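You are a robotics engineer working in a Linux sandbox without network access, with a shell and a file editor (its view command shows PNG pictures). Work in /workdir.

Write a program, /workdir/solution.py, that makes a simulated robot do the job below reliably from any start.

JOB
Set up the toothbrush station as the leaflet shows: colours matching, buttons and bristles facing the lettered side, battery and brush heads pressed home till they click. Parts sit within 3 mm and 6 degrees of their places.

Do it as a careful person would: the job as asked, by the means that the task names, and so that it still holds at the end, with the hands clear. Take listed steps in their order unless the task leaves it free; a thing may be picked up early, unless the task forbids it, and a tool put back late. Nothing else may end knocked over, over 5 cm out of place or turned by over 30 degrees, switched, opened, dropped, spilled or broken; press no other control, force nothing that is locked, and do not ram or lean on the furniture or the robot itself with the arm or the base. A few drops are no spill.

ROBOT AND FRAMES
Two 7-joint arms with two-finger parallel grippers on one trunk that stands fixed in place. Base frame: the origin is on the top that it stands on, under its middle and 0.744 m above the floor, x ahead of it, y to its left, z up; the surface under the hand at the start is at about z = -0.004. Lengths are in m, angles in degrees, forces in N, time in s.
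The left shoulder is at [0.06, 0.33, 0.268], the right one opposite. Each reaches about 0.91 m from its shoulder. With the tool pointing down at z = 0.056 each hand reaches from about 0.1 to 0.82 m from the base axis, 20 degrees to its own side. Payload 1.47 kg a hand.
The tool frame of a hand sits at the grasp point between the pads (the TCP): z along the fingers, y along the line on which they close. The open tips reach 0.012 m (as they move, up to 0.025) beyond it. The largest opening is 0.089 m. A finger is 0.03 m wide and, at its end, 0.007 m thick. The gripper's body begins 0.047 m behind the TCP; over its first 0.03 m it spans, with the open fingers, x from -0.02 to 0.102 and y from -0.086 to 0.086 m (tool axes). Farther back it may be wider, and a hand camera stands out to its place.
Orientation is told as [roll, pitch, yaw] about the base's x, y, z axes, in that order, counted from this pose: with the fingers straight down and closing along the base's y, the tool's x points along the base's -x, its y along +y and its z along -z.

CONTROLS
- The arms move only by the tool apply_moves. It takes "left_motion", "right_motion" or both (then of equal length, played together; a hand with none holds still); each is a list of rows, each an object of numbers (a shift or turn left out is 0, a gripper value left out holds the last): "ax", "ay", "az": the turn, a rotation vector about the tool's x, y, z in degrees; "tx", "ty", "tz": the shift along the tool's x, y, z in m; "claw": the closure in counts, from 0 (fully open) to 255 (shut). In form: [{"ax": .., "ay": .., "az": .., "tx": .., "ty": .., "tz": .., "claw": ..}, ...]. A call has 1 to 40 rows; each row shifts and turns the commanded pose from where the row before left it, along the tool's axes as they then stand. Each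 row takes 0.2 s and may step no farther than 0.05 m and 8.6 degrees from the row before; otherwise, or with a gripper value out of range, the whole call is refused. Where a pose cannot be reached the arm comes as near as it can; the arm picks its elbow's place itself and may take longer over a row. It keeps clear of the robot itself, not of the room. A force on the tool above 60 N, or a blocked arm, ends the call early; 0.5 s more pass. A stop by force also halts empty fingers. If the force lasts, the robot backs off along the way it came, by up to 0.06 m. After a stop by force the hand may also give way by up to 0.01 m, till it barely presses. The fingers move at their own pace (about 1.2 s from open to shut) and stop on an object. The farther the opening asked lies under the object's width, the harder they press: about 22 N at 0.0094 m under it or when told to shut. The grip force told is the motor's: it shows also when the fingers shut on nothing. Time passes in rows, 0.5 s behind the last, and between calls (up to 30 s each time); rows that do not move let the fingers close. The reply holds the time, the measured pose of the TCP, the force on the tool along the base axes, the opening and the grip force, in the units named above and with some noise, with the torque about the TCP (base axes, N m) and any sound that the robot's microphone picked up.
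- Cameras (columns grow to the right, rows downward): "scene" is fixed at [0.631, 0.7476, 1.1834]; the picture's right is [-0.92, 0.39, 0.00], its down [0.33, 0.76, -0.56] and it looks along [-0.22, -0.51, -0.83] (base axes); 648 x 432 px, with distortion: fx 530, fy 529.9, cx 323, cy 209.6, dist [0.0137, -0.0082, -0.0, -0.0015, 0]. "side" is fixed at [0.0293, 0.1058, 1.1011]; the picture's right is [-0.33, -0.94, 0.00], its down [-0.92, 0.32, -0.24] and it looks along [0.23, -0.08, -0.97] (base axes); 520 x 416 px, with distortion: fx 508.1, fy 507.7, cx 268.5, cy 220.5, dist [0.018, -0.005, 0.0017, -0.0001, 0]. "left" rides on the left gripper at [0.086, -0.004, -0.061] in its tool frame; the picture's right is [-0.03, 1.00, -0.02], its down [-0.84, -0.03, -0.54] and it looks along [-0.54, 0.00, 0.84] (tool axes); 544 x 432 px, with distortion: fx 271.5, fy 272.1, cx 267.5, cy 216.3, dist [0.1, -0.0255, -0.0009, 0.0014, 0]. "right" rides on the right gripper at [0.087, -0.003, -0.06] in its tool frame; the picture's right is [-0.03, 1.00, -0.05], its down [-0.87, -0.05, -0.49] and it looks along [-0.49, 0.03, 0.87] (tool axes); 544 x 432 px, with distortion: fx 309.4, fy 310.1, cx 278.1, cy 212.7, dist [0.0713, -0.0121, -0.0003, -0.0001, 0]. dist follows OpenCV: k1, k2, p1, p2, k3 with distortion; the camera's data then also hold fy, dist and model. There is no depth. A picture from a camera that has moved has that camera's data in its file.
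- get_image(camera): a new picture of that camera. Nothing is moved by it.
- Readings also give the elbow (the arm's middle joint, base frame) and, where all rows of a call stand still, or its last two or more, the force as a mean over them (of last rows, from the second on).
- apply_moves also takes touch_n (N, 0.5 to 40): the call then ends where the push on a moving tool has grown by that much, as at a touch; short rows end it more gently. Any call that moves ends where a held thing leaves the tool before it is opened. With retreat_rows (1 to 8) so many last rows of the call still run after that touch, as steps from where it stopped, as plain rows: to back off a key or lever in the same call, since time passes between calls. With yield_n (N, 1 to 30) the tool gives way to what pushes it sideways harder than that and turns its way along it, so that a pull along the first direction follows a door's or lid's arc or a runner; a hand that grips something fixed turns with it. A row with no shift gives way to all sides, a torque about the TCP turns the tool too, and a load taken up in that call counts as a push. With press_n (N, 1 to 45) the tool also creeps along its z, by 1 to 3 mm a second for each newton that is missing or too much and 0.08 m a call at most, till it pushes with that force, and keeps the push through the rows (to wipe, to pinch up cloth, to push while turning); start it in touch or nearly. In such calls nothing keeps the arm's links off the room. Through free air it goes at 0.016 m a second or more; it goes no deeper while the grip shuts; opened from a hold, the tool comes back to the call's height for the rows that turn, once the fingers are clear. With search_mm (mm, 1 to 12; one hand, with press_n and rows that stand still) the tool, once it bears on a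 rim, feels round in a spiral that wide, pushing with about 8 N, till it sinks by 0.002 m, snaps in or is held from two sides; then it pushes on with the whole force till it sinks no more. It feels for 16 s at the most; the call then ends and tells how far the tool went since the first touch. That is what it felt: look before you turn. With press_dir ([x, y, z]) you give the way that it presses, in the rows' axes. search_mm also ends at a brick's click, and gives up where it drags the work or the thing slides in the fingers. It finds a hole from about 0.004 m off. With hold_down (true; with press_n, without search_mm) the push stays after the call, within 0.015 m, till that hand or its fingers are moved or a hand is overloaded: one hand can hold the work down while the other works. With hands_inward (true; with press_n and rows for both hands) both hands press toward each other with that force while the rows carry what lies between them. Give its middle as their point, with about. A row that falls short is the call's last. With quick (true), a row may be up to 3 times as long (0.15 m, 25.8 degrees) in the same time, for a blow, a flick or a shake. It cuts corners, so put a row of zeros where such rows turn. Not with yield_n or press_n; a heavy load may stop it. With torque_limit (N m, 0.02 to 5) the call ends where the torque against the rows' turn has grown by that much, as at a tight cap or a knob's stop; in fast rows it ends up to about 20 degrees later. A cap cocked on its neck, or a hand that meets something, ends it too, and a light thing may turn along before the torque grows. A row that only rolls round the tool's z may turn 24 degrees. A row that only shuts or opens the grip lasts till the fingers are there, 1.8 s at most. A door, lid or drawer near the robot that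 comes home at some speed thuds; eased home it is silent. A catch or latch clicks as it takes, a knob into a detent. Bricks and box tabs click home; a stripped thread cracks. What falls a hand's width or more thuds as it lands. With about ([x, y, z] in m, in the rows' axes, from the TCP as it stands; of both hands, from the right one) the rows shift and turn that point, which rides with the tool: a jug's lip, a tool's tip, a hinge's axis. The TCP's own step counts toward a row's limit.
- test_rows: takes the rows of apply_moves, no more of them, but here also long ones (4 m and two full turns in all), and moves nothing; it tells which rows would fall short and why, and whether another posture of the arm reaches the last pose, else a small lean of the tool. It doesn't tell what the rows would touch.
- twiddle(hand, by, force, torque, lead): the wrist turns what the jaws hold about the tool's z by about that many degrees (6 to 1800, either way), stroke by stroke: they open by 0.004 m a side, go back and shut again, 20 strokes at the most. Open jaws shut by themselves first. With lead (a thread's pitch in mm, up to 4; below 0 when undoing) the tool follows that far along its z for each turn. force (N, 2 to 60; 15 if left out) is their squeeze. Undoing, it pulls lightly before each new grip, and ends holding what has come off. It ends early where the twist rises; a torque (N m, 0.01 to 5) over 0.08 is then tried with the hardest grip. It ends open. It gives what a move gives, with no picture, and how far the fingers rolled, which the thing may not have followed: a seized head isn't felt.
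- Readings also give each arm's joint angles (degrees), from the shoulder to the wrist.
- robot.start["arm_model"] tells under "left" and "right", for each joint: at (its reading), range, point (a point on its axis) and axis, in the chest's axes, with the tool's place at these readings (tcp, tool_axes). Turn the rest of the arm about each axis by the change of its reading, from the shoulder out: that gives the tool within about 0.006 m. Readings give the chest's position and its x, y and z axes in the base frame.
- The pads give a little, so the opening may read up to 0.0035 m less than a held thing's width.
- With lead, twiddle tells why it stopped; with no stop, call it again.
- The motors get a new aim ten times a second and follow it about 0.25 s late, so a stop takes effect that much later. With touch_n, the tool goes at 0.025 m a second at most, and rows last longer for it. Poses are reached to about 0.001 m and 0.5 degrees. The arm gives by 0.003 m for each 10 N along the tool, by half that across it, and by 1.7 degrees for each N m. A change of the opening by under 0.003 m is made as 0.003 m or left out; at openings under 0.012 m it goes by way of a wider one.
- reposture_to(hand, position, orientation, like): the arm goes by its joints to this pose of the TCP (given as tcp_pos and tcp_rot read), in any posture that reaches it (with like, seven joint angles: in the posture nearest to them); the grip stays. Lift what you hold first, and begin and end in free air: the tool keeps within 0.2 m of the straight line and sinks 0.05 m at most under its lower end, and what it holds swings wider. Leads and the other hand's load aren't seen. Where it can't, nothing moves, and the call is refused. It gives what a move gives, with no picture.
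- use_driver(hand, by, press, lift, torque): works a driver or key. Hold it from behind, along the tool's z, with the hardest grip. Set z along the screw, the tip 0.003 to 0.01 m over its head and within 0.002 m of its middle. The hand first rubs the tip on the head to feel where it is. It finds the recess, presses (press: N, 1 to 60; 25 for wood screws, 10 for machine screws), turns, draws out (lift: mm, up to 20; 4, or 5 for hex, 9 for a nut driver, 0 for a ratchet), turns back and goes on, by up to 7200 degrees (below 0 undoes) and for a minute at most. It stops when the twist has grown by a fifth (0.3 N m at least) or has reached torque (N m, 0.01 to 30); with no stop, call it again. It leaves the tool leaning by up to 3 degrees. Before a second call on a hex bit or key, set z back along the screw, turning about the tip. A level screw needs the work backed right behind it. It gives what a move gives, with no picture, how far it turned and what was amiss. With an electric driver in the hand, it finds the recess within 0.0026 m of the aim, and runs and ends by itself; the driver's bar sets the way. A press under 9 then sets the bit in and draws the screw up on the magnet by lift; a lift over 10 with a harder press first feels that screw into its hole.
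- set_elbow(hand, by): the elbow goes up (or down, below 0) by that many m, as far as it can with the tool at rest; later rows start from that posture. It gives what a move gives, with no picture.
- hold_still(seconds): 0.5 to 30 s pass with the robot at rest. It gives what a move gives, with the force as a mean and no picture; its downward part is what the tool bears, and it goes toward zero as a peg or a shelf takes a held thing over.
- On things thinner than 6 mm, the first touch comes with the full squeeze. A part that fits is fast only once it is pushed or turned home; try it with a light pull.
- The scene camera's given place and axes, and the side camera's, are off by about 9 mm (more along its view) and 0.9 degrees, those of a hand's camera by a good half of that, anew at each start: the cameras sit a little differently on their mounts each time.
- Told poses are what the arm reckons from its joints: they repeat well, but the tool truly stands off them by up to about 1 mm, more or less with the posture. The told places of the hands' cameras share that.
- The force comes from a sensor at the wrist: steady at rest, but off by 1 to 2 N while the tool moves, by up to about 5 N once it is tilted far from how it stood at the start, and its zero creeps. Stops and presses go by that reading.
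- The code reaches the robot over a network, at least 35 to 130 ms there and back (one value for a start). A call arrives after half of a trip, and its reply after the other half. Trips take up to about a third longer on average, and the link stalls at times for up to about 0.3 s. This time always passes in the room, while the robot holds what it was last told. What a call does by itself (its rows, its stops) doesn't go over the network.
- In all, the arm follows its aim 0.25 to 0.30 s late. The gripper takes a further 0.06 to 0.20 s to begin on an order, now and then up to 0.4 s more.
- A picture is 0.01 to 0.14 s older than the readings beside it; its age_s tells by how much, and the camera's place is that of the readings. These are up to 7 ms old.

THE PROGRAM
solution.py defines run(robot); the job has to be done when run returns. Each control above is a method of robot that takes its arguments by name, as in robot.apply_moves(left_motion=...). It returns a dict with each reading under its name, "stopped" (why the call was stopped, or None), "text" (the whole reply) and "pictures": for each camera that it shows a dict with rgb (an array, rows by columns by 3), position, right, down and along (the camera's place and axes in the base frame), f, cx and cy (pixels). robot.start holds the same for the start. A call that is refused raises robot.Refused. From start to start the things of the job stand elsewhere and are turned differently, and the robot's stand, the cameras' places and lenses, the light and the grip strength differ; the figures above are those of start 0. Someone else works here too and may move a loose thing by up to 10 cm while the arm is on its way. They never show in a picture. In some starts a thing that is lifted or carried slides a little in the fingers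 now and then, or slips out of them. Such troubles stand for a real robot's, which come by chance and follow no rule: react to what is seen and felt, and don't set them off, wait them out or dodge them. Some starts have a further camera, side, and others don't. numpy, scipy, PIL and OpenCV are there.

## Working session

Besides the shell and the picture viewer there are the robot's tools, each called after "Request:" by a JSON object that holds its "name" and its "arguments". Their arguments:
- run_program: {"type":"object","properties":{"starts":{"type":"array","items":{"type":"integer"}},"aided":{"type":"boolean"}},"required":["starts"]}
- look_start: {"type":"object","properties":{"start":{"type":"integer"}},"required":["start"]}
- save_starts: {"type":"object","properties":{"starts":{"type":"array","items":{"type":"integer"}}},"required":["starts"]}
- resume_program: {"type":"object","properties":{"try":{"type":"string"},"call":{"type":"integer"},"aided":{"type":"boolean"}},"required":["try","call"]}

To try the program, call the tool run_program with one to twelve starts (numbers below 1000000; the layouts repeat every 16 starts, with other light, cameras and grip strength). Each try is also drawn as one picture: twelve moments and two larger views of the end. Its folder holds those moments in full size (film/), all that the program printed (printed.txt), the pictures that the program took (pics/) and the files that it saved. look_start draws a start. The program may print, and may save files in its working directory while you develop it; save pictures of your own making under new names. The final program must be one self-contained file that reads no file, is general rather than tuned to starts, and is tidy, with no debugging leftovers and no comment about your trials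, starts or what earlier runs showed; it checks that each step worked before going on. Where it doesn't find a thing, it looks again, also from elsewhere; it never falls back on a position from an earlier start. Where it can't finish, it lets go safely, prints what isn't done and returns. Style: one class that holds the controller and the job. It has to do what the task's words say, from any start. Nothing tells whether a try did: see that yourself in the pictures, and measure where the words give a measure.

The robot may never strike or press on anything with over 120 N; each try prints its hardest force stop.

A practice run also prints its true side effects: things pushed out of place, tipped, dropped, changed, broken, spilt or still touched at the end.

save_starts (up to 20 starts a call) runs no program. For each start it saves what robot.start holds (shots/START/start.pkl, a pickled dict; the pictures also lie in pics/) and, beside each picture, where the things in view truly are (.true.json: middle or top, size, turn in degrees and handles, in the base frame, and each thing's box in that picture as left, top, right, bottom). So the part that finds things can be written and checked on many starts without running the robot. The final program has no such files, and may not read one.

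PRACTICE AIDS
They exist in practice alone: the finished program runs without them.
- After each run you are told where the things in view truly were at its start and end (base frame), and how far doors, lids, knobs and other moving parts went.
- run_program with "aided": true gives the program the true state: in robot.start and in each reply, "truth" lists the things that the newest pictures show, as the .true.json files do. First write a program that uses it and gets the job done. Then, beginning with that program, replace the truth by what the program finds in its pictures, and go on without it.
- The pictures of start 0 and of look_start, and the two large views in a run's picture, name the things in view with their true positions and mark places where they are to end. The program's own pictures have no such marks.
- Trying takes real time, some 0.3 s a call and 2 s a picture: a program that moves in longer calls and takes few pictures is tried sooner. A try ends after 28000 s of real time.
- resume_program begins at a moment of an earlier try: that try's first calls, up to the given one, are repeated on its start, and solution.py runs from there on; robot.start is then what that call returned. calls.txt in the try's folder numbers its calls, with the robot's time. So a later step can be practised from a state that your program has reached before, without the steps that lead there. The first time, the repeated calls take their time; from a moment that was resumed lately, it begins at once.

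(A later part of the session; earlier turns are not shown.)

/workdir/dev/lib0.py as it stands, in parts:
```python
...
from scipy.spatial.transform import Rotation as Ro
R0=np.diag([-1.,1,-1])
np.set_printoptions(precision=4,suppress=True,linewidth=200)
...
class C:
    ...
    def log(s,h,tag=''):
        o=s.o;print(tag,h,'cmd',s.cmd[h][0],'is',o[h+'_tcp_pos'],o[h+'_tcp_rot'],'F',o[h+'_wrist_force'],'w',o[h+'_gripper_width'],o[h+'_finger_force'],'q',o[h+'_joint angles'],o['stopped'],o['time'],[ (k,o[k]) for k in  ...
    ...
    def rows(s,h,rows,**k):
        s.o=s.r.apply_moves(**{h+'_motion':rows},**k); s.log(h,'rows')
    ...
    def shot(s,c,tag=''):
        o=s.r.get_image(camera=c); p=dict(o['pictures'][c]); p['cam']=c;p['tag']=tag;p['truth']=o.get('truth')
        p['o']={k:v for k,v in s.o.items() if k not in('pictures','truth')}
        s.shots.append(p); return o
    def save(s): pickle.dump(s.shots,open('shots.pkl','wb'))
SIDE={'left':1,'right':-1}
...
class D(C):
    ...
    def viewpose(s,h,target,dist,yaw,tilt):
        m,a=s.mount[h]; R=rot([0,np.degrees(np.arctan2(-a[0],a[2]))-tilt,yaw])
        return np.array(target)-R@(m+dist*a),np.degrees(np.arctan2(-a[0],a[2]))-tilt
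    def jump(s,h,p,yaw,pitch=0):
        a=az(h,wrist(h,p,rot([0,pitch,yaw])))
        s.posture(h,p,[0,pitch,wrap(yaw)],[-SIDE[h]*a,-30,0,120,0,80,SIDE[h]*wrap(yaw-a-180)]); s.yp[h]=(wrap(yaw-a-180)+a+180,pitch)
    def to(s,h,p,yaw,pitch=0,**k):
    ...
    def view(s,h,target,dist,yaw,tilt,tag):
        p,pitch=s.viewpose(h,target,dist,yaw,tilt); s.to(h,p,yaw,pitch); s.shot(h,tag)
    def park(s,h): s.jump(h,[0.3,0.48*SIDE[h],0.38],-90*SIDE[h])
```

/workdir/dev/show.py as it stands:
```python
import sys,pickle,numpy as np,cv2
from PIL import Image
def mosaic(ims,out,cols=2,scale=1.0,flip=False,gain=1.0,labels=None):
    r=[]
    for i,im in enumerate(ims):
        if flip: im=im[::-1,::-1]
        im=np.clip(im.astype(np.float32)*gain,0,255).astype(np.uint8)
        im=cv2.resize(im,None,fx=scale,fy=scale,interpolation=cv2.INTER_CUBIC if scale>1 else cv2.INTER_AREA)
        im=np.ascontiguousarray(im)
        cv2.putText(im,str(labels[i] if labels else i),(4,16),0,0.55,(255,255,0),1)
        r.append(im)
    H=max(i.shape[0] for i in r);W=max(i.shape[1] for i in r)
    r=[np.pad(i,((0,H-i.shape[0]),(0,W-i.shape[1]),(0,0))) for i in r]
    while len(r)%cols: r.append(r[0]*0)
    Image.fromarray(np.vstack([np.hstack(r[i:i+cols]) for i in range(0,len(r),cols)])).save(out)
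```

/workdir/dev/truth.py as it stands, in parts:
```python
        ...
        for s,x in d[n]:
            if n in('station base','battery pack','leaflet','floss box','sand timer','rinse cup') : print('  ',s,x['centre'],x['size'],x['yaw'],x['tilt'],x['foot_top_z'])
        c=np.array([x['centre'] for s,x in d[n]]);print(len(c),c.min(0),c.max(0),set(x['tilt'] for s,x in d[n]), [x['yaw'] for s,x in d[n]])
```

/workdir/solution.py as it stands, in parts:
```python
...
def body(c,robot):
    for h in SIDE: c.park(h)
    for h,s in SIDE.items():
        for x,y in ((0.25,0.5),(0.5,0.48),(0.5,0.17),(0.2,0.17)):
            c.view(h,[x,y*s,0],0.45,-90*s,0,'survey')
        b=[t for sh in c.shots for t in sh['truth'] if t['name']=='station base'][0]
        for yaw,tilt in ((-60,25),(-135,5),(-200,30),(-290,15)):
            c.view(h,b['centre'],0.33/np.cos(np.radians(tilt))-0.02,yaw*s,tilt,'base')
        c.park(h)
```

View /workdir/viz/a.png

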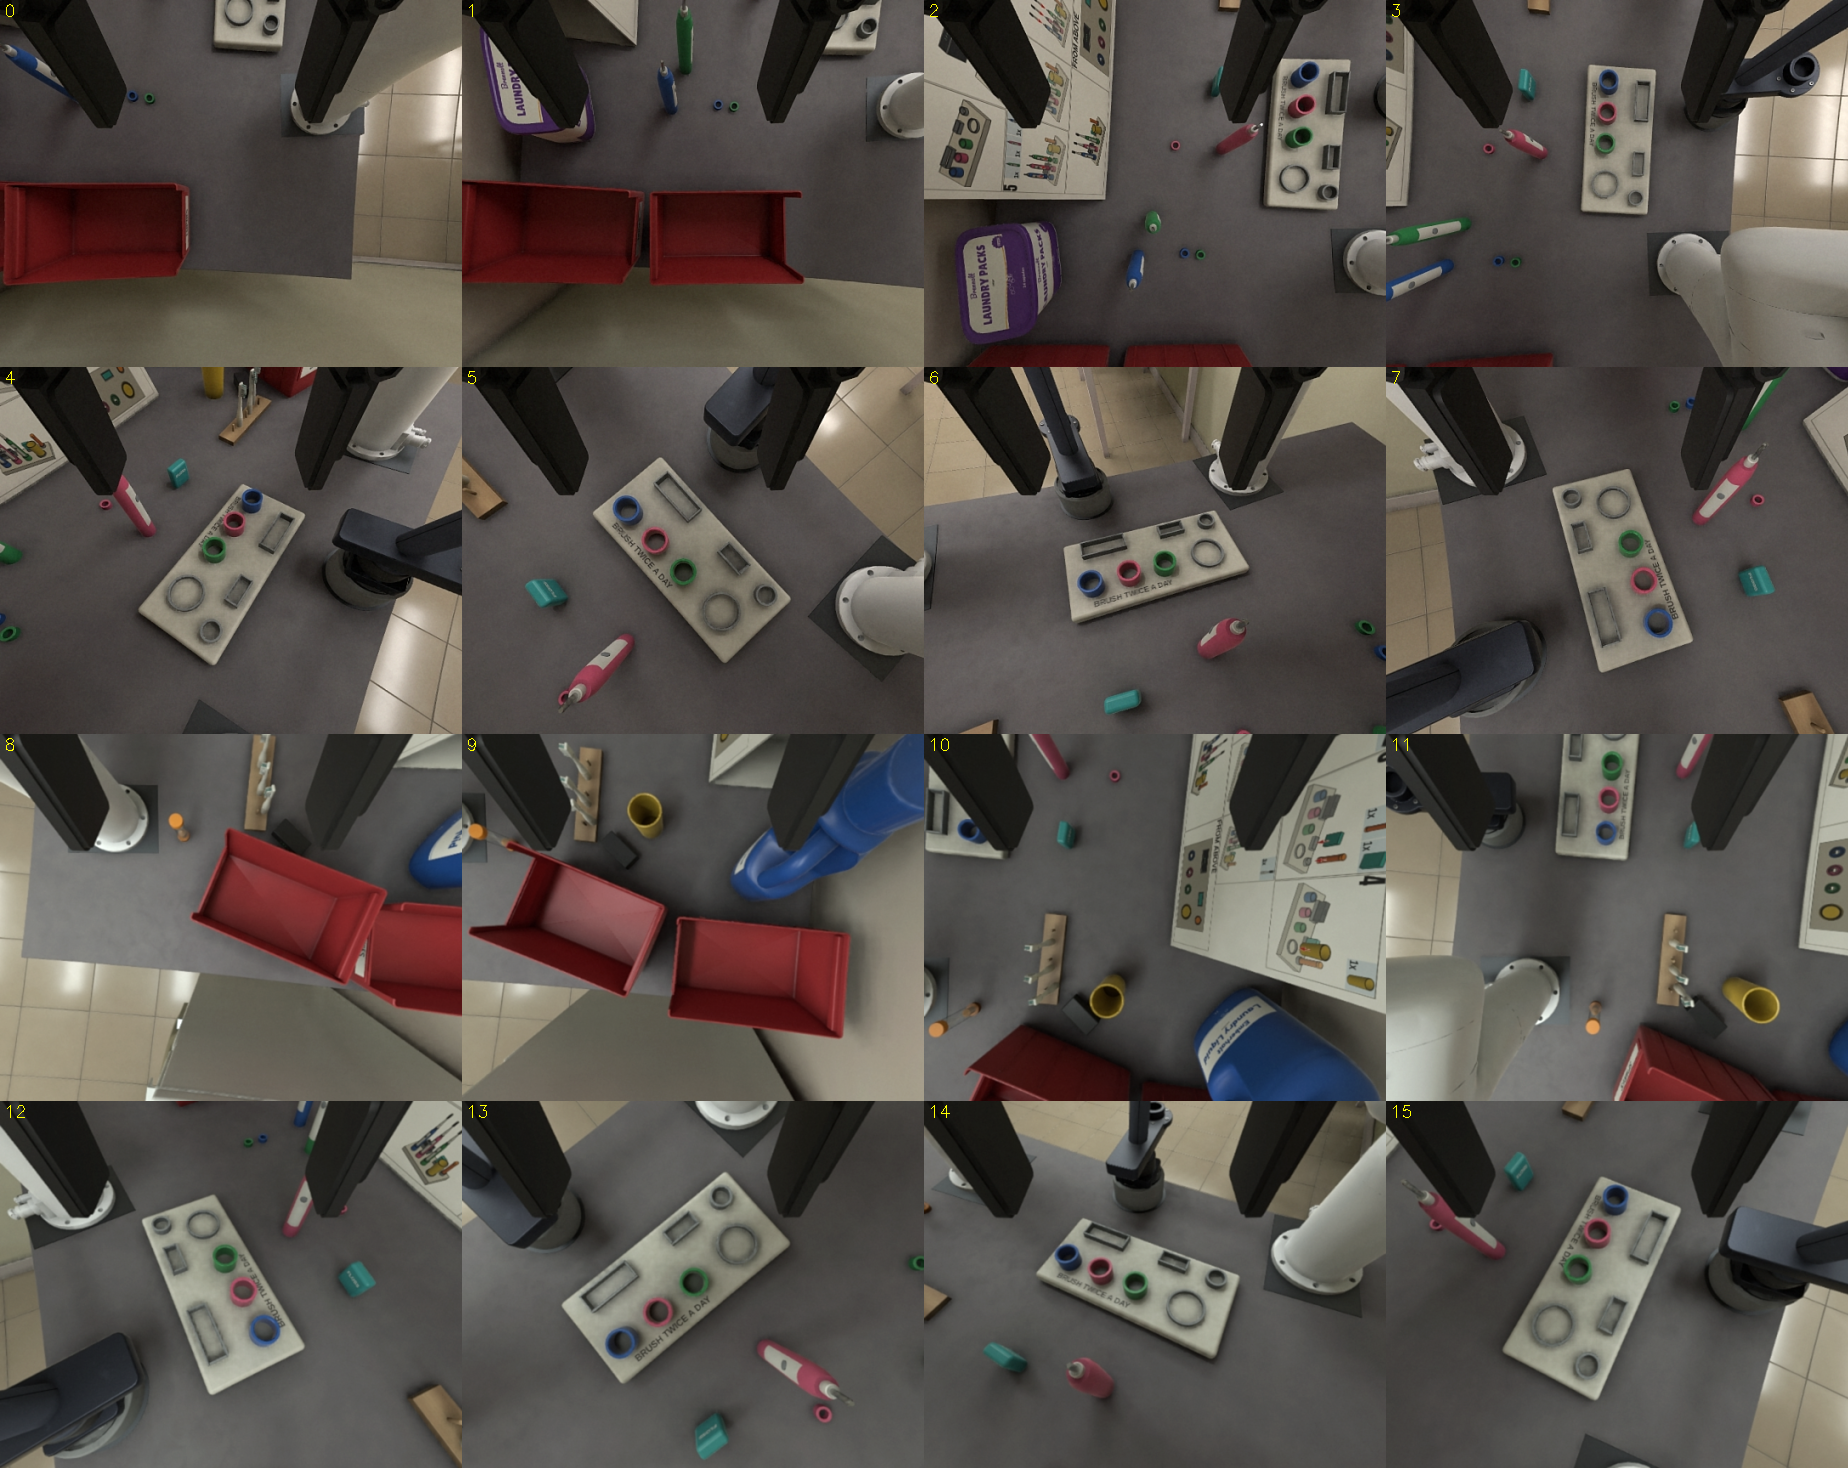

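```bash
cd /workdir; python3 - <<'E'
s=open('dev/lib0.py').read()
s=s.replace("R0=np.diag","LOG=open('log.txt','w')\nimport builtins\ndef print(*a): builtins.print(*a,file=LOG,flush=True)\nR0=np.diag",1)
open('dev/lib0.py','w').write(s)
E
cat dev/lib0.py > solution.py; cat >> solution.py <<'E'
def run(robot):
    c=D(robot)
    try: body(c,robot)
    finally: c.save()
def body(c,robot):
    for h in SIDE: c.park(h)
    T=c.T
    b=np.array(T['station base'][0]['centre']); u=np.array([np.cos(np.radians(156)),np.sin(np.radians(156)),0])
    def up(h,z=0.25): p=c.cmd[h][0].copy();p[2]=z;c.to(h,p,*c.yp[h])
    def ring(h,p,d,views,tag):
        q,pitch=c.viewpose(h,p,d,*views[0]);q[2]=0.3;c.jump(h,q,views[0][0],pitch)
        for yaw,tilt in views: c.view(h,p,d,yaw,tilt,tag)
        up(h,0.3)
    def pick(h,p,yaw,tag,op=100):
        c.jump(h,[p[0],p[1],0.3],yaw); c.rows(h,[dict(claw=op)])
        c.to(h,p,yaw); c.shot(h,tag+'_pre'); c.rows(h,[dict(claw=255)]); c.shot(h,tag+'_grip'); up(h,0.3);c.o=robot.hold_still(seconds=1);c.log(h,'weight '+tag); c.shot(h,tag+'_held')
    def display(h,tag,off):
        o='left' if h=='right' else 'right'; s=SIDE[h]
        c.to(h,[0.33,0.06*s,0.40],-90*s)
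        c.view(o,[0.33,0.06*s,0.40-off],0.17,90*s,90,tag+'_back')
        c.to(h,[0.33,0.06*s,0.40],180); c.shot(o,tag+'_side')
        c.to(h,[0.33,(0.06+off*1.5)*s,0.40-off],-90*s,-75); c.shot(o,tag+'_bottom')
        c.to(h,[0.33,0.2*s,0.40],-90*s); c.park(o)
    def put(h,p,yaw):
        c.to(h,[p[0],p[1],0.3],yaw);c.to(h,np.array(p)+[0,0,0.001],yaw);c.rows(h,[dict(claw=100)]);up(h,0.3);c.rows(h,[dict(claw=0)])
    for h,s in SIDE.items():
        ring(h,b,0.26,[(-70*s,30),(-130*s,0),(-190*s,35),(-250*s,5),(-300*s,35)],'base')
        if h=='left':
            ring(h,b-0.06*u,0.15,[(-60,20),(-170,30),(-270,50)],'base')
            ring(h,b+0.08*u,0.15,[(-110,20),(-180,50),(-270,30)],'base')
        c.park(h)
    h='left'
    p=np.array(T['pink toothbrush handle'][0]['centre'])
    ring(h,p+[0,0,0.03],0.2,[(-20,55),(-90,50),(-150,30)],'handle')
    p2=np.array(T['pink brush collar'][0]['centre'])
    ring(h,p2,0.15,[(-200,20),(-260,45),(-320,30)],'collar')
    ring(h,T['sand timer'][0]['centre'],0.17,[(-70,55),(-120,30)],'timer')
    pick(h,[p[0],p[1],0.125],-20,'handle');display(h,'handle',0.06);put(h,[p[0],p[1],0.125],-20)
    pick(h,[p2[0],p2[1],0.0228],-270,'collar',140);display(h,'collar',0.02);put(h,[p2[0],p2[1],0.0228],-270)
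    c.park(h);h='right'
    ring(h,T['floss box'][0]['centre'],0.2,[(-20,50),(-60,30)],'floss')
    ring(h,T['rinse cup'][0]['centre'],0.2,[(160,50),(200,25)],'cup')
    p=np.array(T['brush head'][0]['centre']); p=np.array([0.357,-0.095,0.044])
    ring(h,p+[0,0,0.01],0.15,[(0,60),(-60,50),(-120,30),(-180,50)],'head')
    pick(h,[p[0],p[1],0.075],-19,'head',160);display(h,'head',0.035);put(h,[p[0],p[1],0.075],-19)
    p=np.array(T['battery pack'][0]['centre'])
    pick(h,[p[0],p[1],0.024],148,'battery',110);display(h,'battery',0.02)
E
```

```text
(no output)
```

Request:
{"name": "run_program", "arguments": {"starts": [0], "aided": true}}

```text
start 0: the program ran to its end; ended at 309 s after 176 calls; force stops 0; side effects: station battery is still touched; picture: runs/006_start0/film.png
truly, at the start (base frame, m): station base middle [0.304, 0.105, 0.018], turned 156.0 degrees; blue toothbrush handle middle [0.428, 0.335, 0.073], turned -89.0 degrees; blue brush collar middle [0.356, 0.303, 0.0], turned -144.0 degrees; pink toothbrush handle middle [0.3, 0.343, 0.073], turned -93.0 degrees; pink brush collar middle [0.397, 0.239, 0.0], turned -41.0 degrees; green toothbrush handle middle [0.364, 0.388, 0.073], turned -118.0 degrees; green brush collar middle [0.491, 0.422, 0.0], turned 120.0 degrees; floss box middle [0.554, -0.267, 0.018], turned 42.0 degrees; sand timer middle [0.5, 0.016, 0.034], turned -173.0 degrees; rinse cup middle [0.108, -0.197, 0.032], turned -134.0 degrees; brush head middle [0.357, -0.095, 0.044], turned -109.0 degrees; brush head middle [0.361, -0.162, 0.044], turned -73.0 degrees; brush head middle [0.346, -0.21, 0.044], turned -86.0 degrees; battery pack middle [0.351, -0.316, 0.007], turned 148.0 degrees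; lid middle [0.73, -0.21, 0.263], turned -102.0 degrees; leaflet middle [0.663, 0.107, 0.127], turned -92.0 degrees
truly, at the end (base frame, m): station base middle [0.304, 0.105, 0.018], turned 156.0 degrees; blue toothbrush handle middle [0.428, 0.335, 0.073], turned -89.0 degrees; blue brush collar middle [0.356, 0.303, 0.0], turned -144.0 degrees; pink toothbrush handle middle [0.298, 0.344, 0.073], turned -93.0 degrees; pink brush collar middle [0.397, 0.239, 0.0], turned -43.0 degrees; green toothbrush handle middle [0.364, 0.388, 0.073], turned -118.0 degrees; green brush collar middle [0.491, 0.422, 0.0], turned 120.0 degrees; floss box middle [0.554, -0.267, 0.018], turned 42.0 degrees; sand timer middle [0.5, 0.016, 0.034], turned -173.0 degrees; rinse cup middle [0.108, -0.197, 0.032], turned -134.0 degrees; brush head middle [0.356, -0.095, 0.044], turned -109.0 degrees; brush head middle [0.361, -0.162, 0.044], turned -73.0 degrees; brush head middle [0.346, -0.21, 0.044], turned -86.0 degrees; battery pack middle [0.33, -0.2, 0.383], turned 90.0 degrees; parts bin middle [0.402, 0.637, 0.064], turned -67.0 degrees; lid middle [0.73, -0.21, 0.263], turned -102.0 degrees
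```

```bash
cd /workdir; grep -E "weight|stopped|short" runs/006_start0/log.txt | cut -c1-330; python3 -c "
import sys;sys.path.insert(0,'dev')
from show import *
s=pickle.load(open('runs/006_start0/shots.pkl','rb'))
print([(i,x['tag']) for i,x in enumerate(s)][16:])
idx=[i for i,x in enumerate(s) if '_' in x['tag'] and 'pre' not in x['tag']]
mosaic([s[i]['rgb'][:,110:-110] for i in idx],'viz/a.png',5,1.0,True,1.3,idx)
"
```

```text
weight handle left cmd [0.3   0.343 0.3  ] is [0.2996, 0.3426, 0.3001] [0.0, 0.2, -20.0] F [0.1, 0.0, -1.0] w 0.022 21.7 q [-22.0, -49.7, 12.5, 143.4, 9.3, 85.9, 145.4] None 118.2 []
weight collar left cmd [0.397 0.239 0.3  ] is [0.3967, 0.2394, 0.3] [0.2, 0.1, 89.9] F [0.3, 0.2, 0.1] w 0.0177 22.2 q [23.1, -25.5, -6.7, 129.4, -2.8, 76.1, -72.3] None 158.8 []
weight head right cmd [ 0.357 -0.095  0.3  ] is [0.3568, -0.0951, 0.3001] [0.0, 0.2, -19.2] F [0.0, 0.2, -0.4] w 0.0099 21.7 q [31.4, -19.5, 5.8, 124.6, 2.1, 75.0, -124.4] None 241.8 []
weight battery right cmd [ 0.351 -0.316  0.3  ] is [0.3507, -0.3162, 0.2996] [-0.1, 0.0, 148.0] F [0.0, 0.1, -0.9] w 0.0319 21.7 q [-12.9, -38.3, 11.5, 137.8, 7.3, 80.0, 26.9] None 290.9 []
[(16, 'handle'), (17, 'handle'), (18, 'handle'), (19, 'collar'), (20, 'collar'), (21, 'collar'), (22, 'timer'), (23, 'timer'), (24, 'handle_pre'), (25, 'handle_grip'), (26, 'handle_held'), (27, 'handle_back'), (28, 'handle_side'), (29, 'handle_bottom'), (30, 'collar_pre'), (31, 'collar_grip'), (32, 'collar_held'), (33, 'collar_back'), (34, 'collar_side'), (35, 'collar_bottom'), (36, 'floss'), (37, 'floss'), (38, 'cup'), (39, 'cup'), (40, 'head'), (41, 'head'), (42, 'head'), (43, 'head'), (44, 'head_pre'), (45, 'head_grip'), (46, 'head_held'), (47, 'head_back'), (48, 'head_side'), (49, 'head_bottom'), (50, 'battery_pre'),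 (51, 'battery_grip'), (52, 'battery_held'), (53, 'battery_back'), (54, 'battery_side'), (55, 'battery_bottom')]
```

View /workdir/viz/a.png

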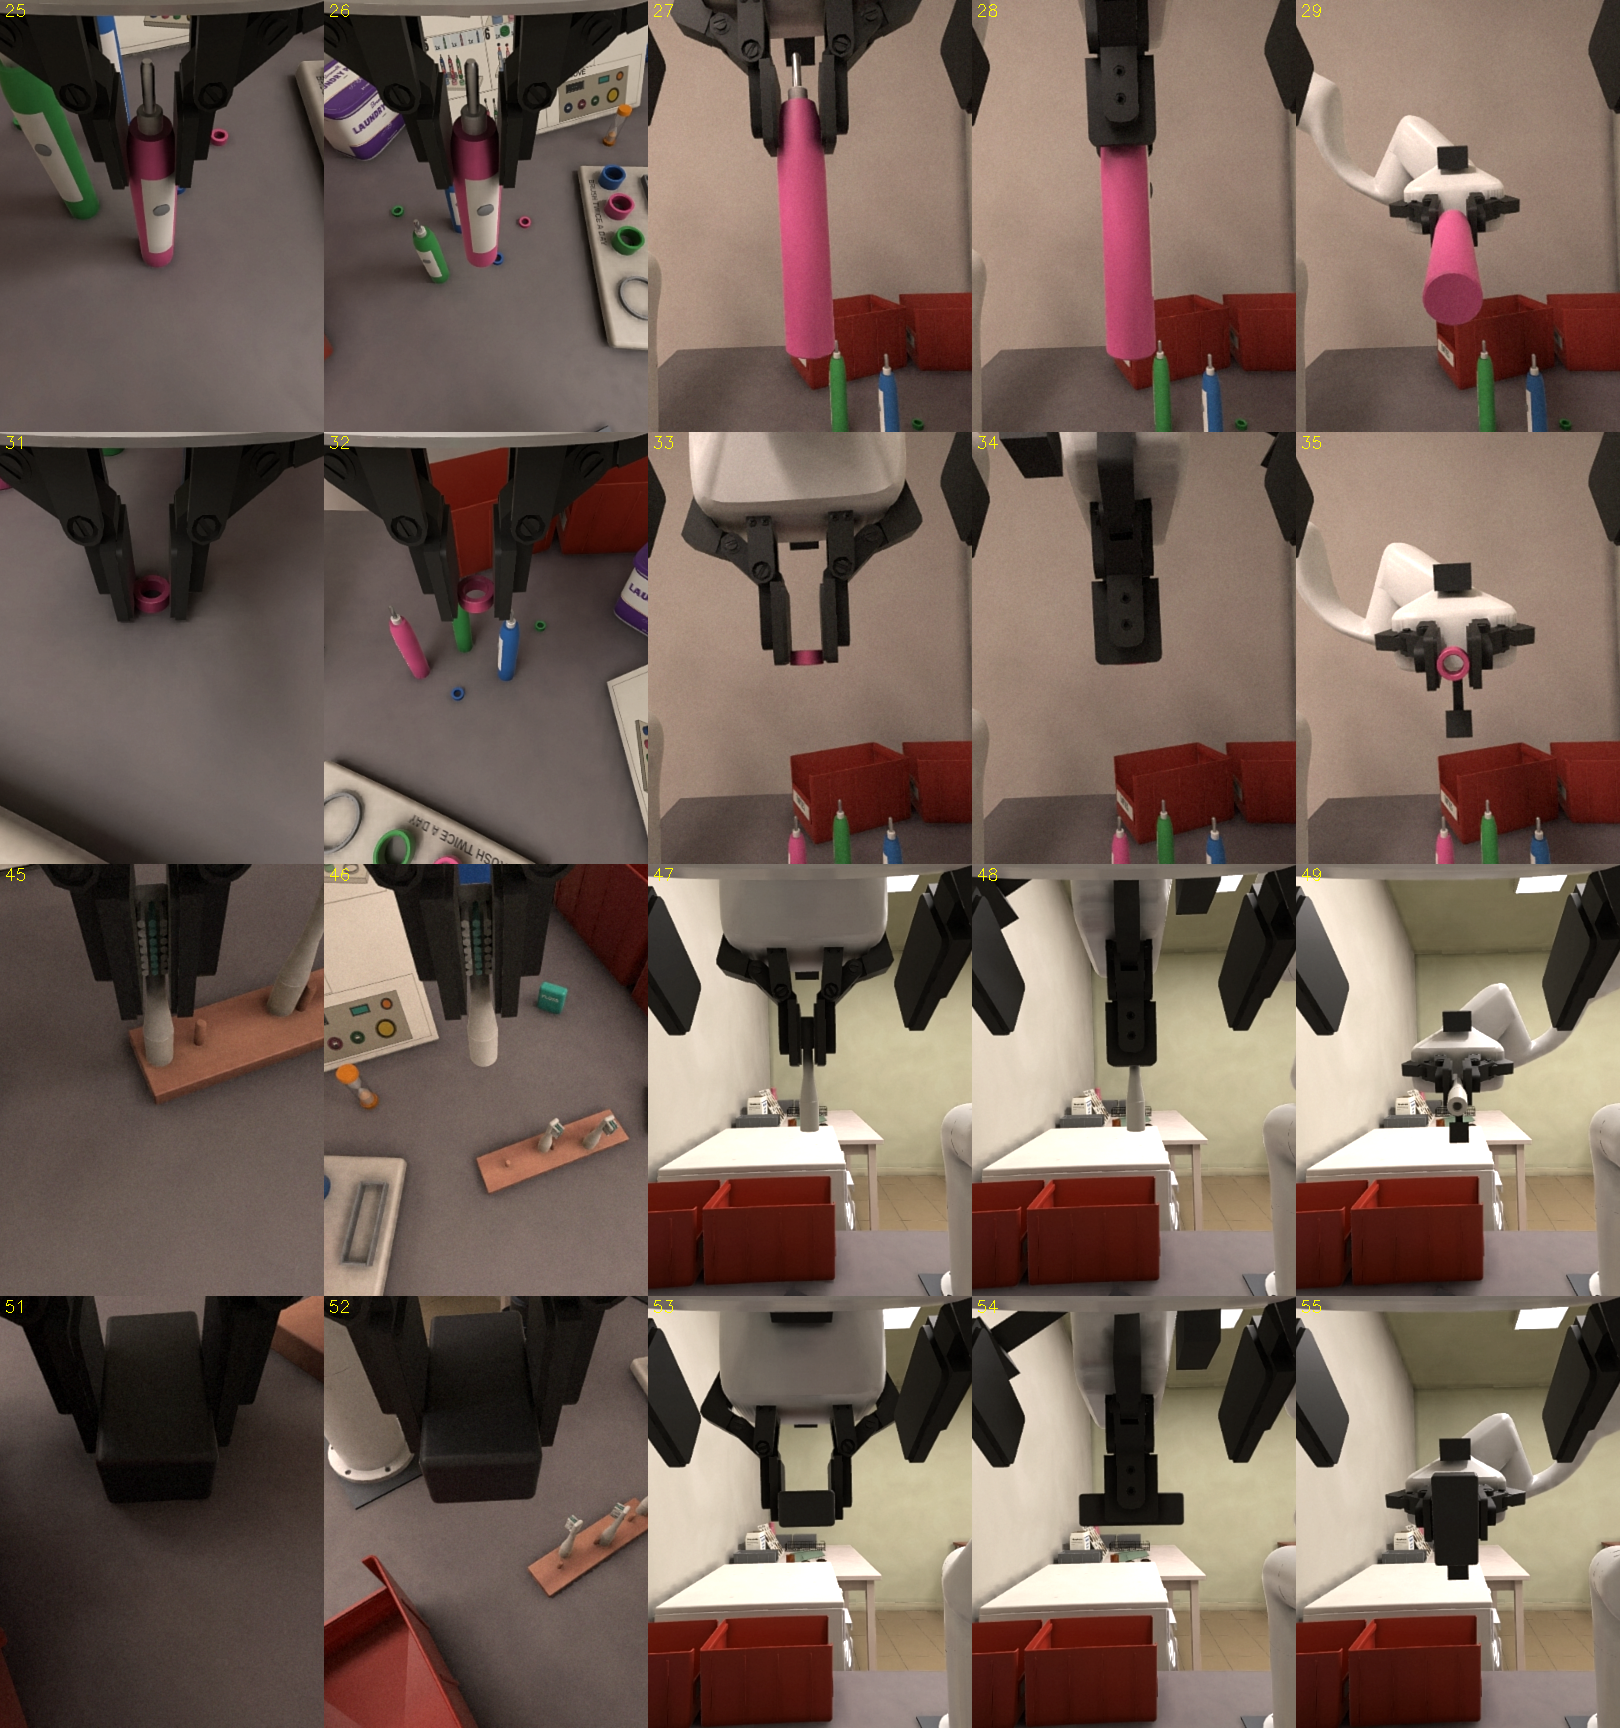

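```bash
cd /workdir; python3 -c "
import sys;sys.path.insert(0,'dev')
from show import *
s=pickle.load(open('runs/006_start0/shots.pkl','rb'))
idx=[16,17,19,20,22,23,36,37,38,39,40,41,42,43,49]
mosaic([s[i]['rgb'][216-95:216+95,272-65:272+65] for i in idx],'viz/a.png',5,2.6,True,1.4,idx)
mosaic([s[i]['rgb'] for i in (11,14)],'viz/b.png',2,1.7,True,1.2,(11,14))
"
```

```text
(no output)
```

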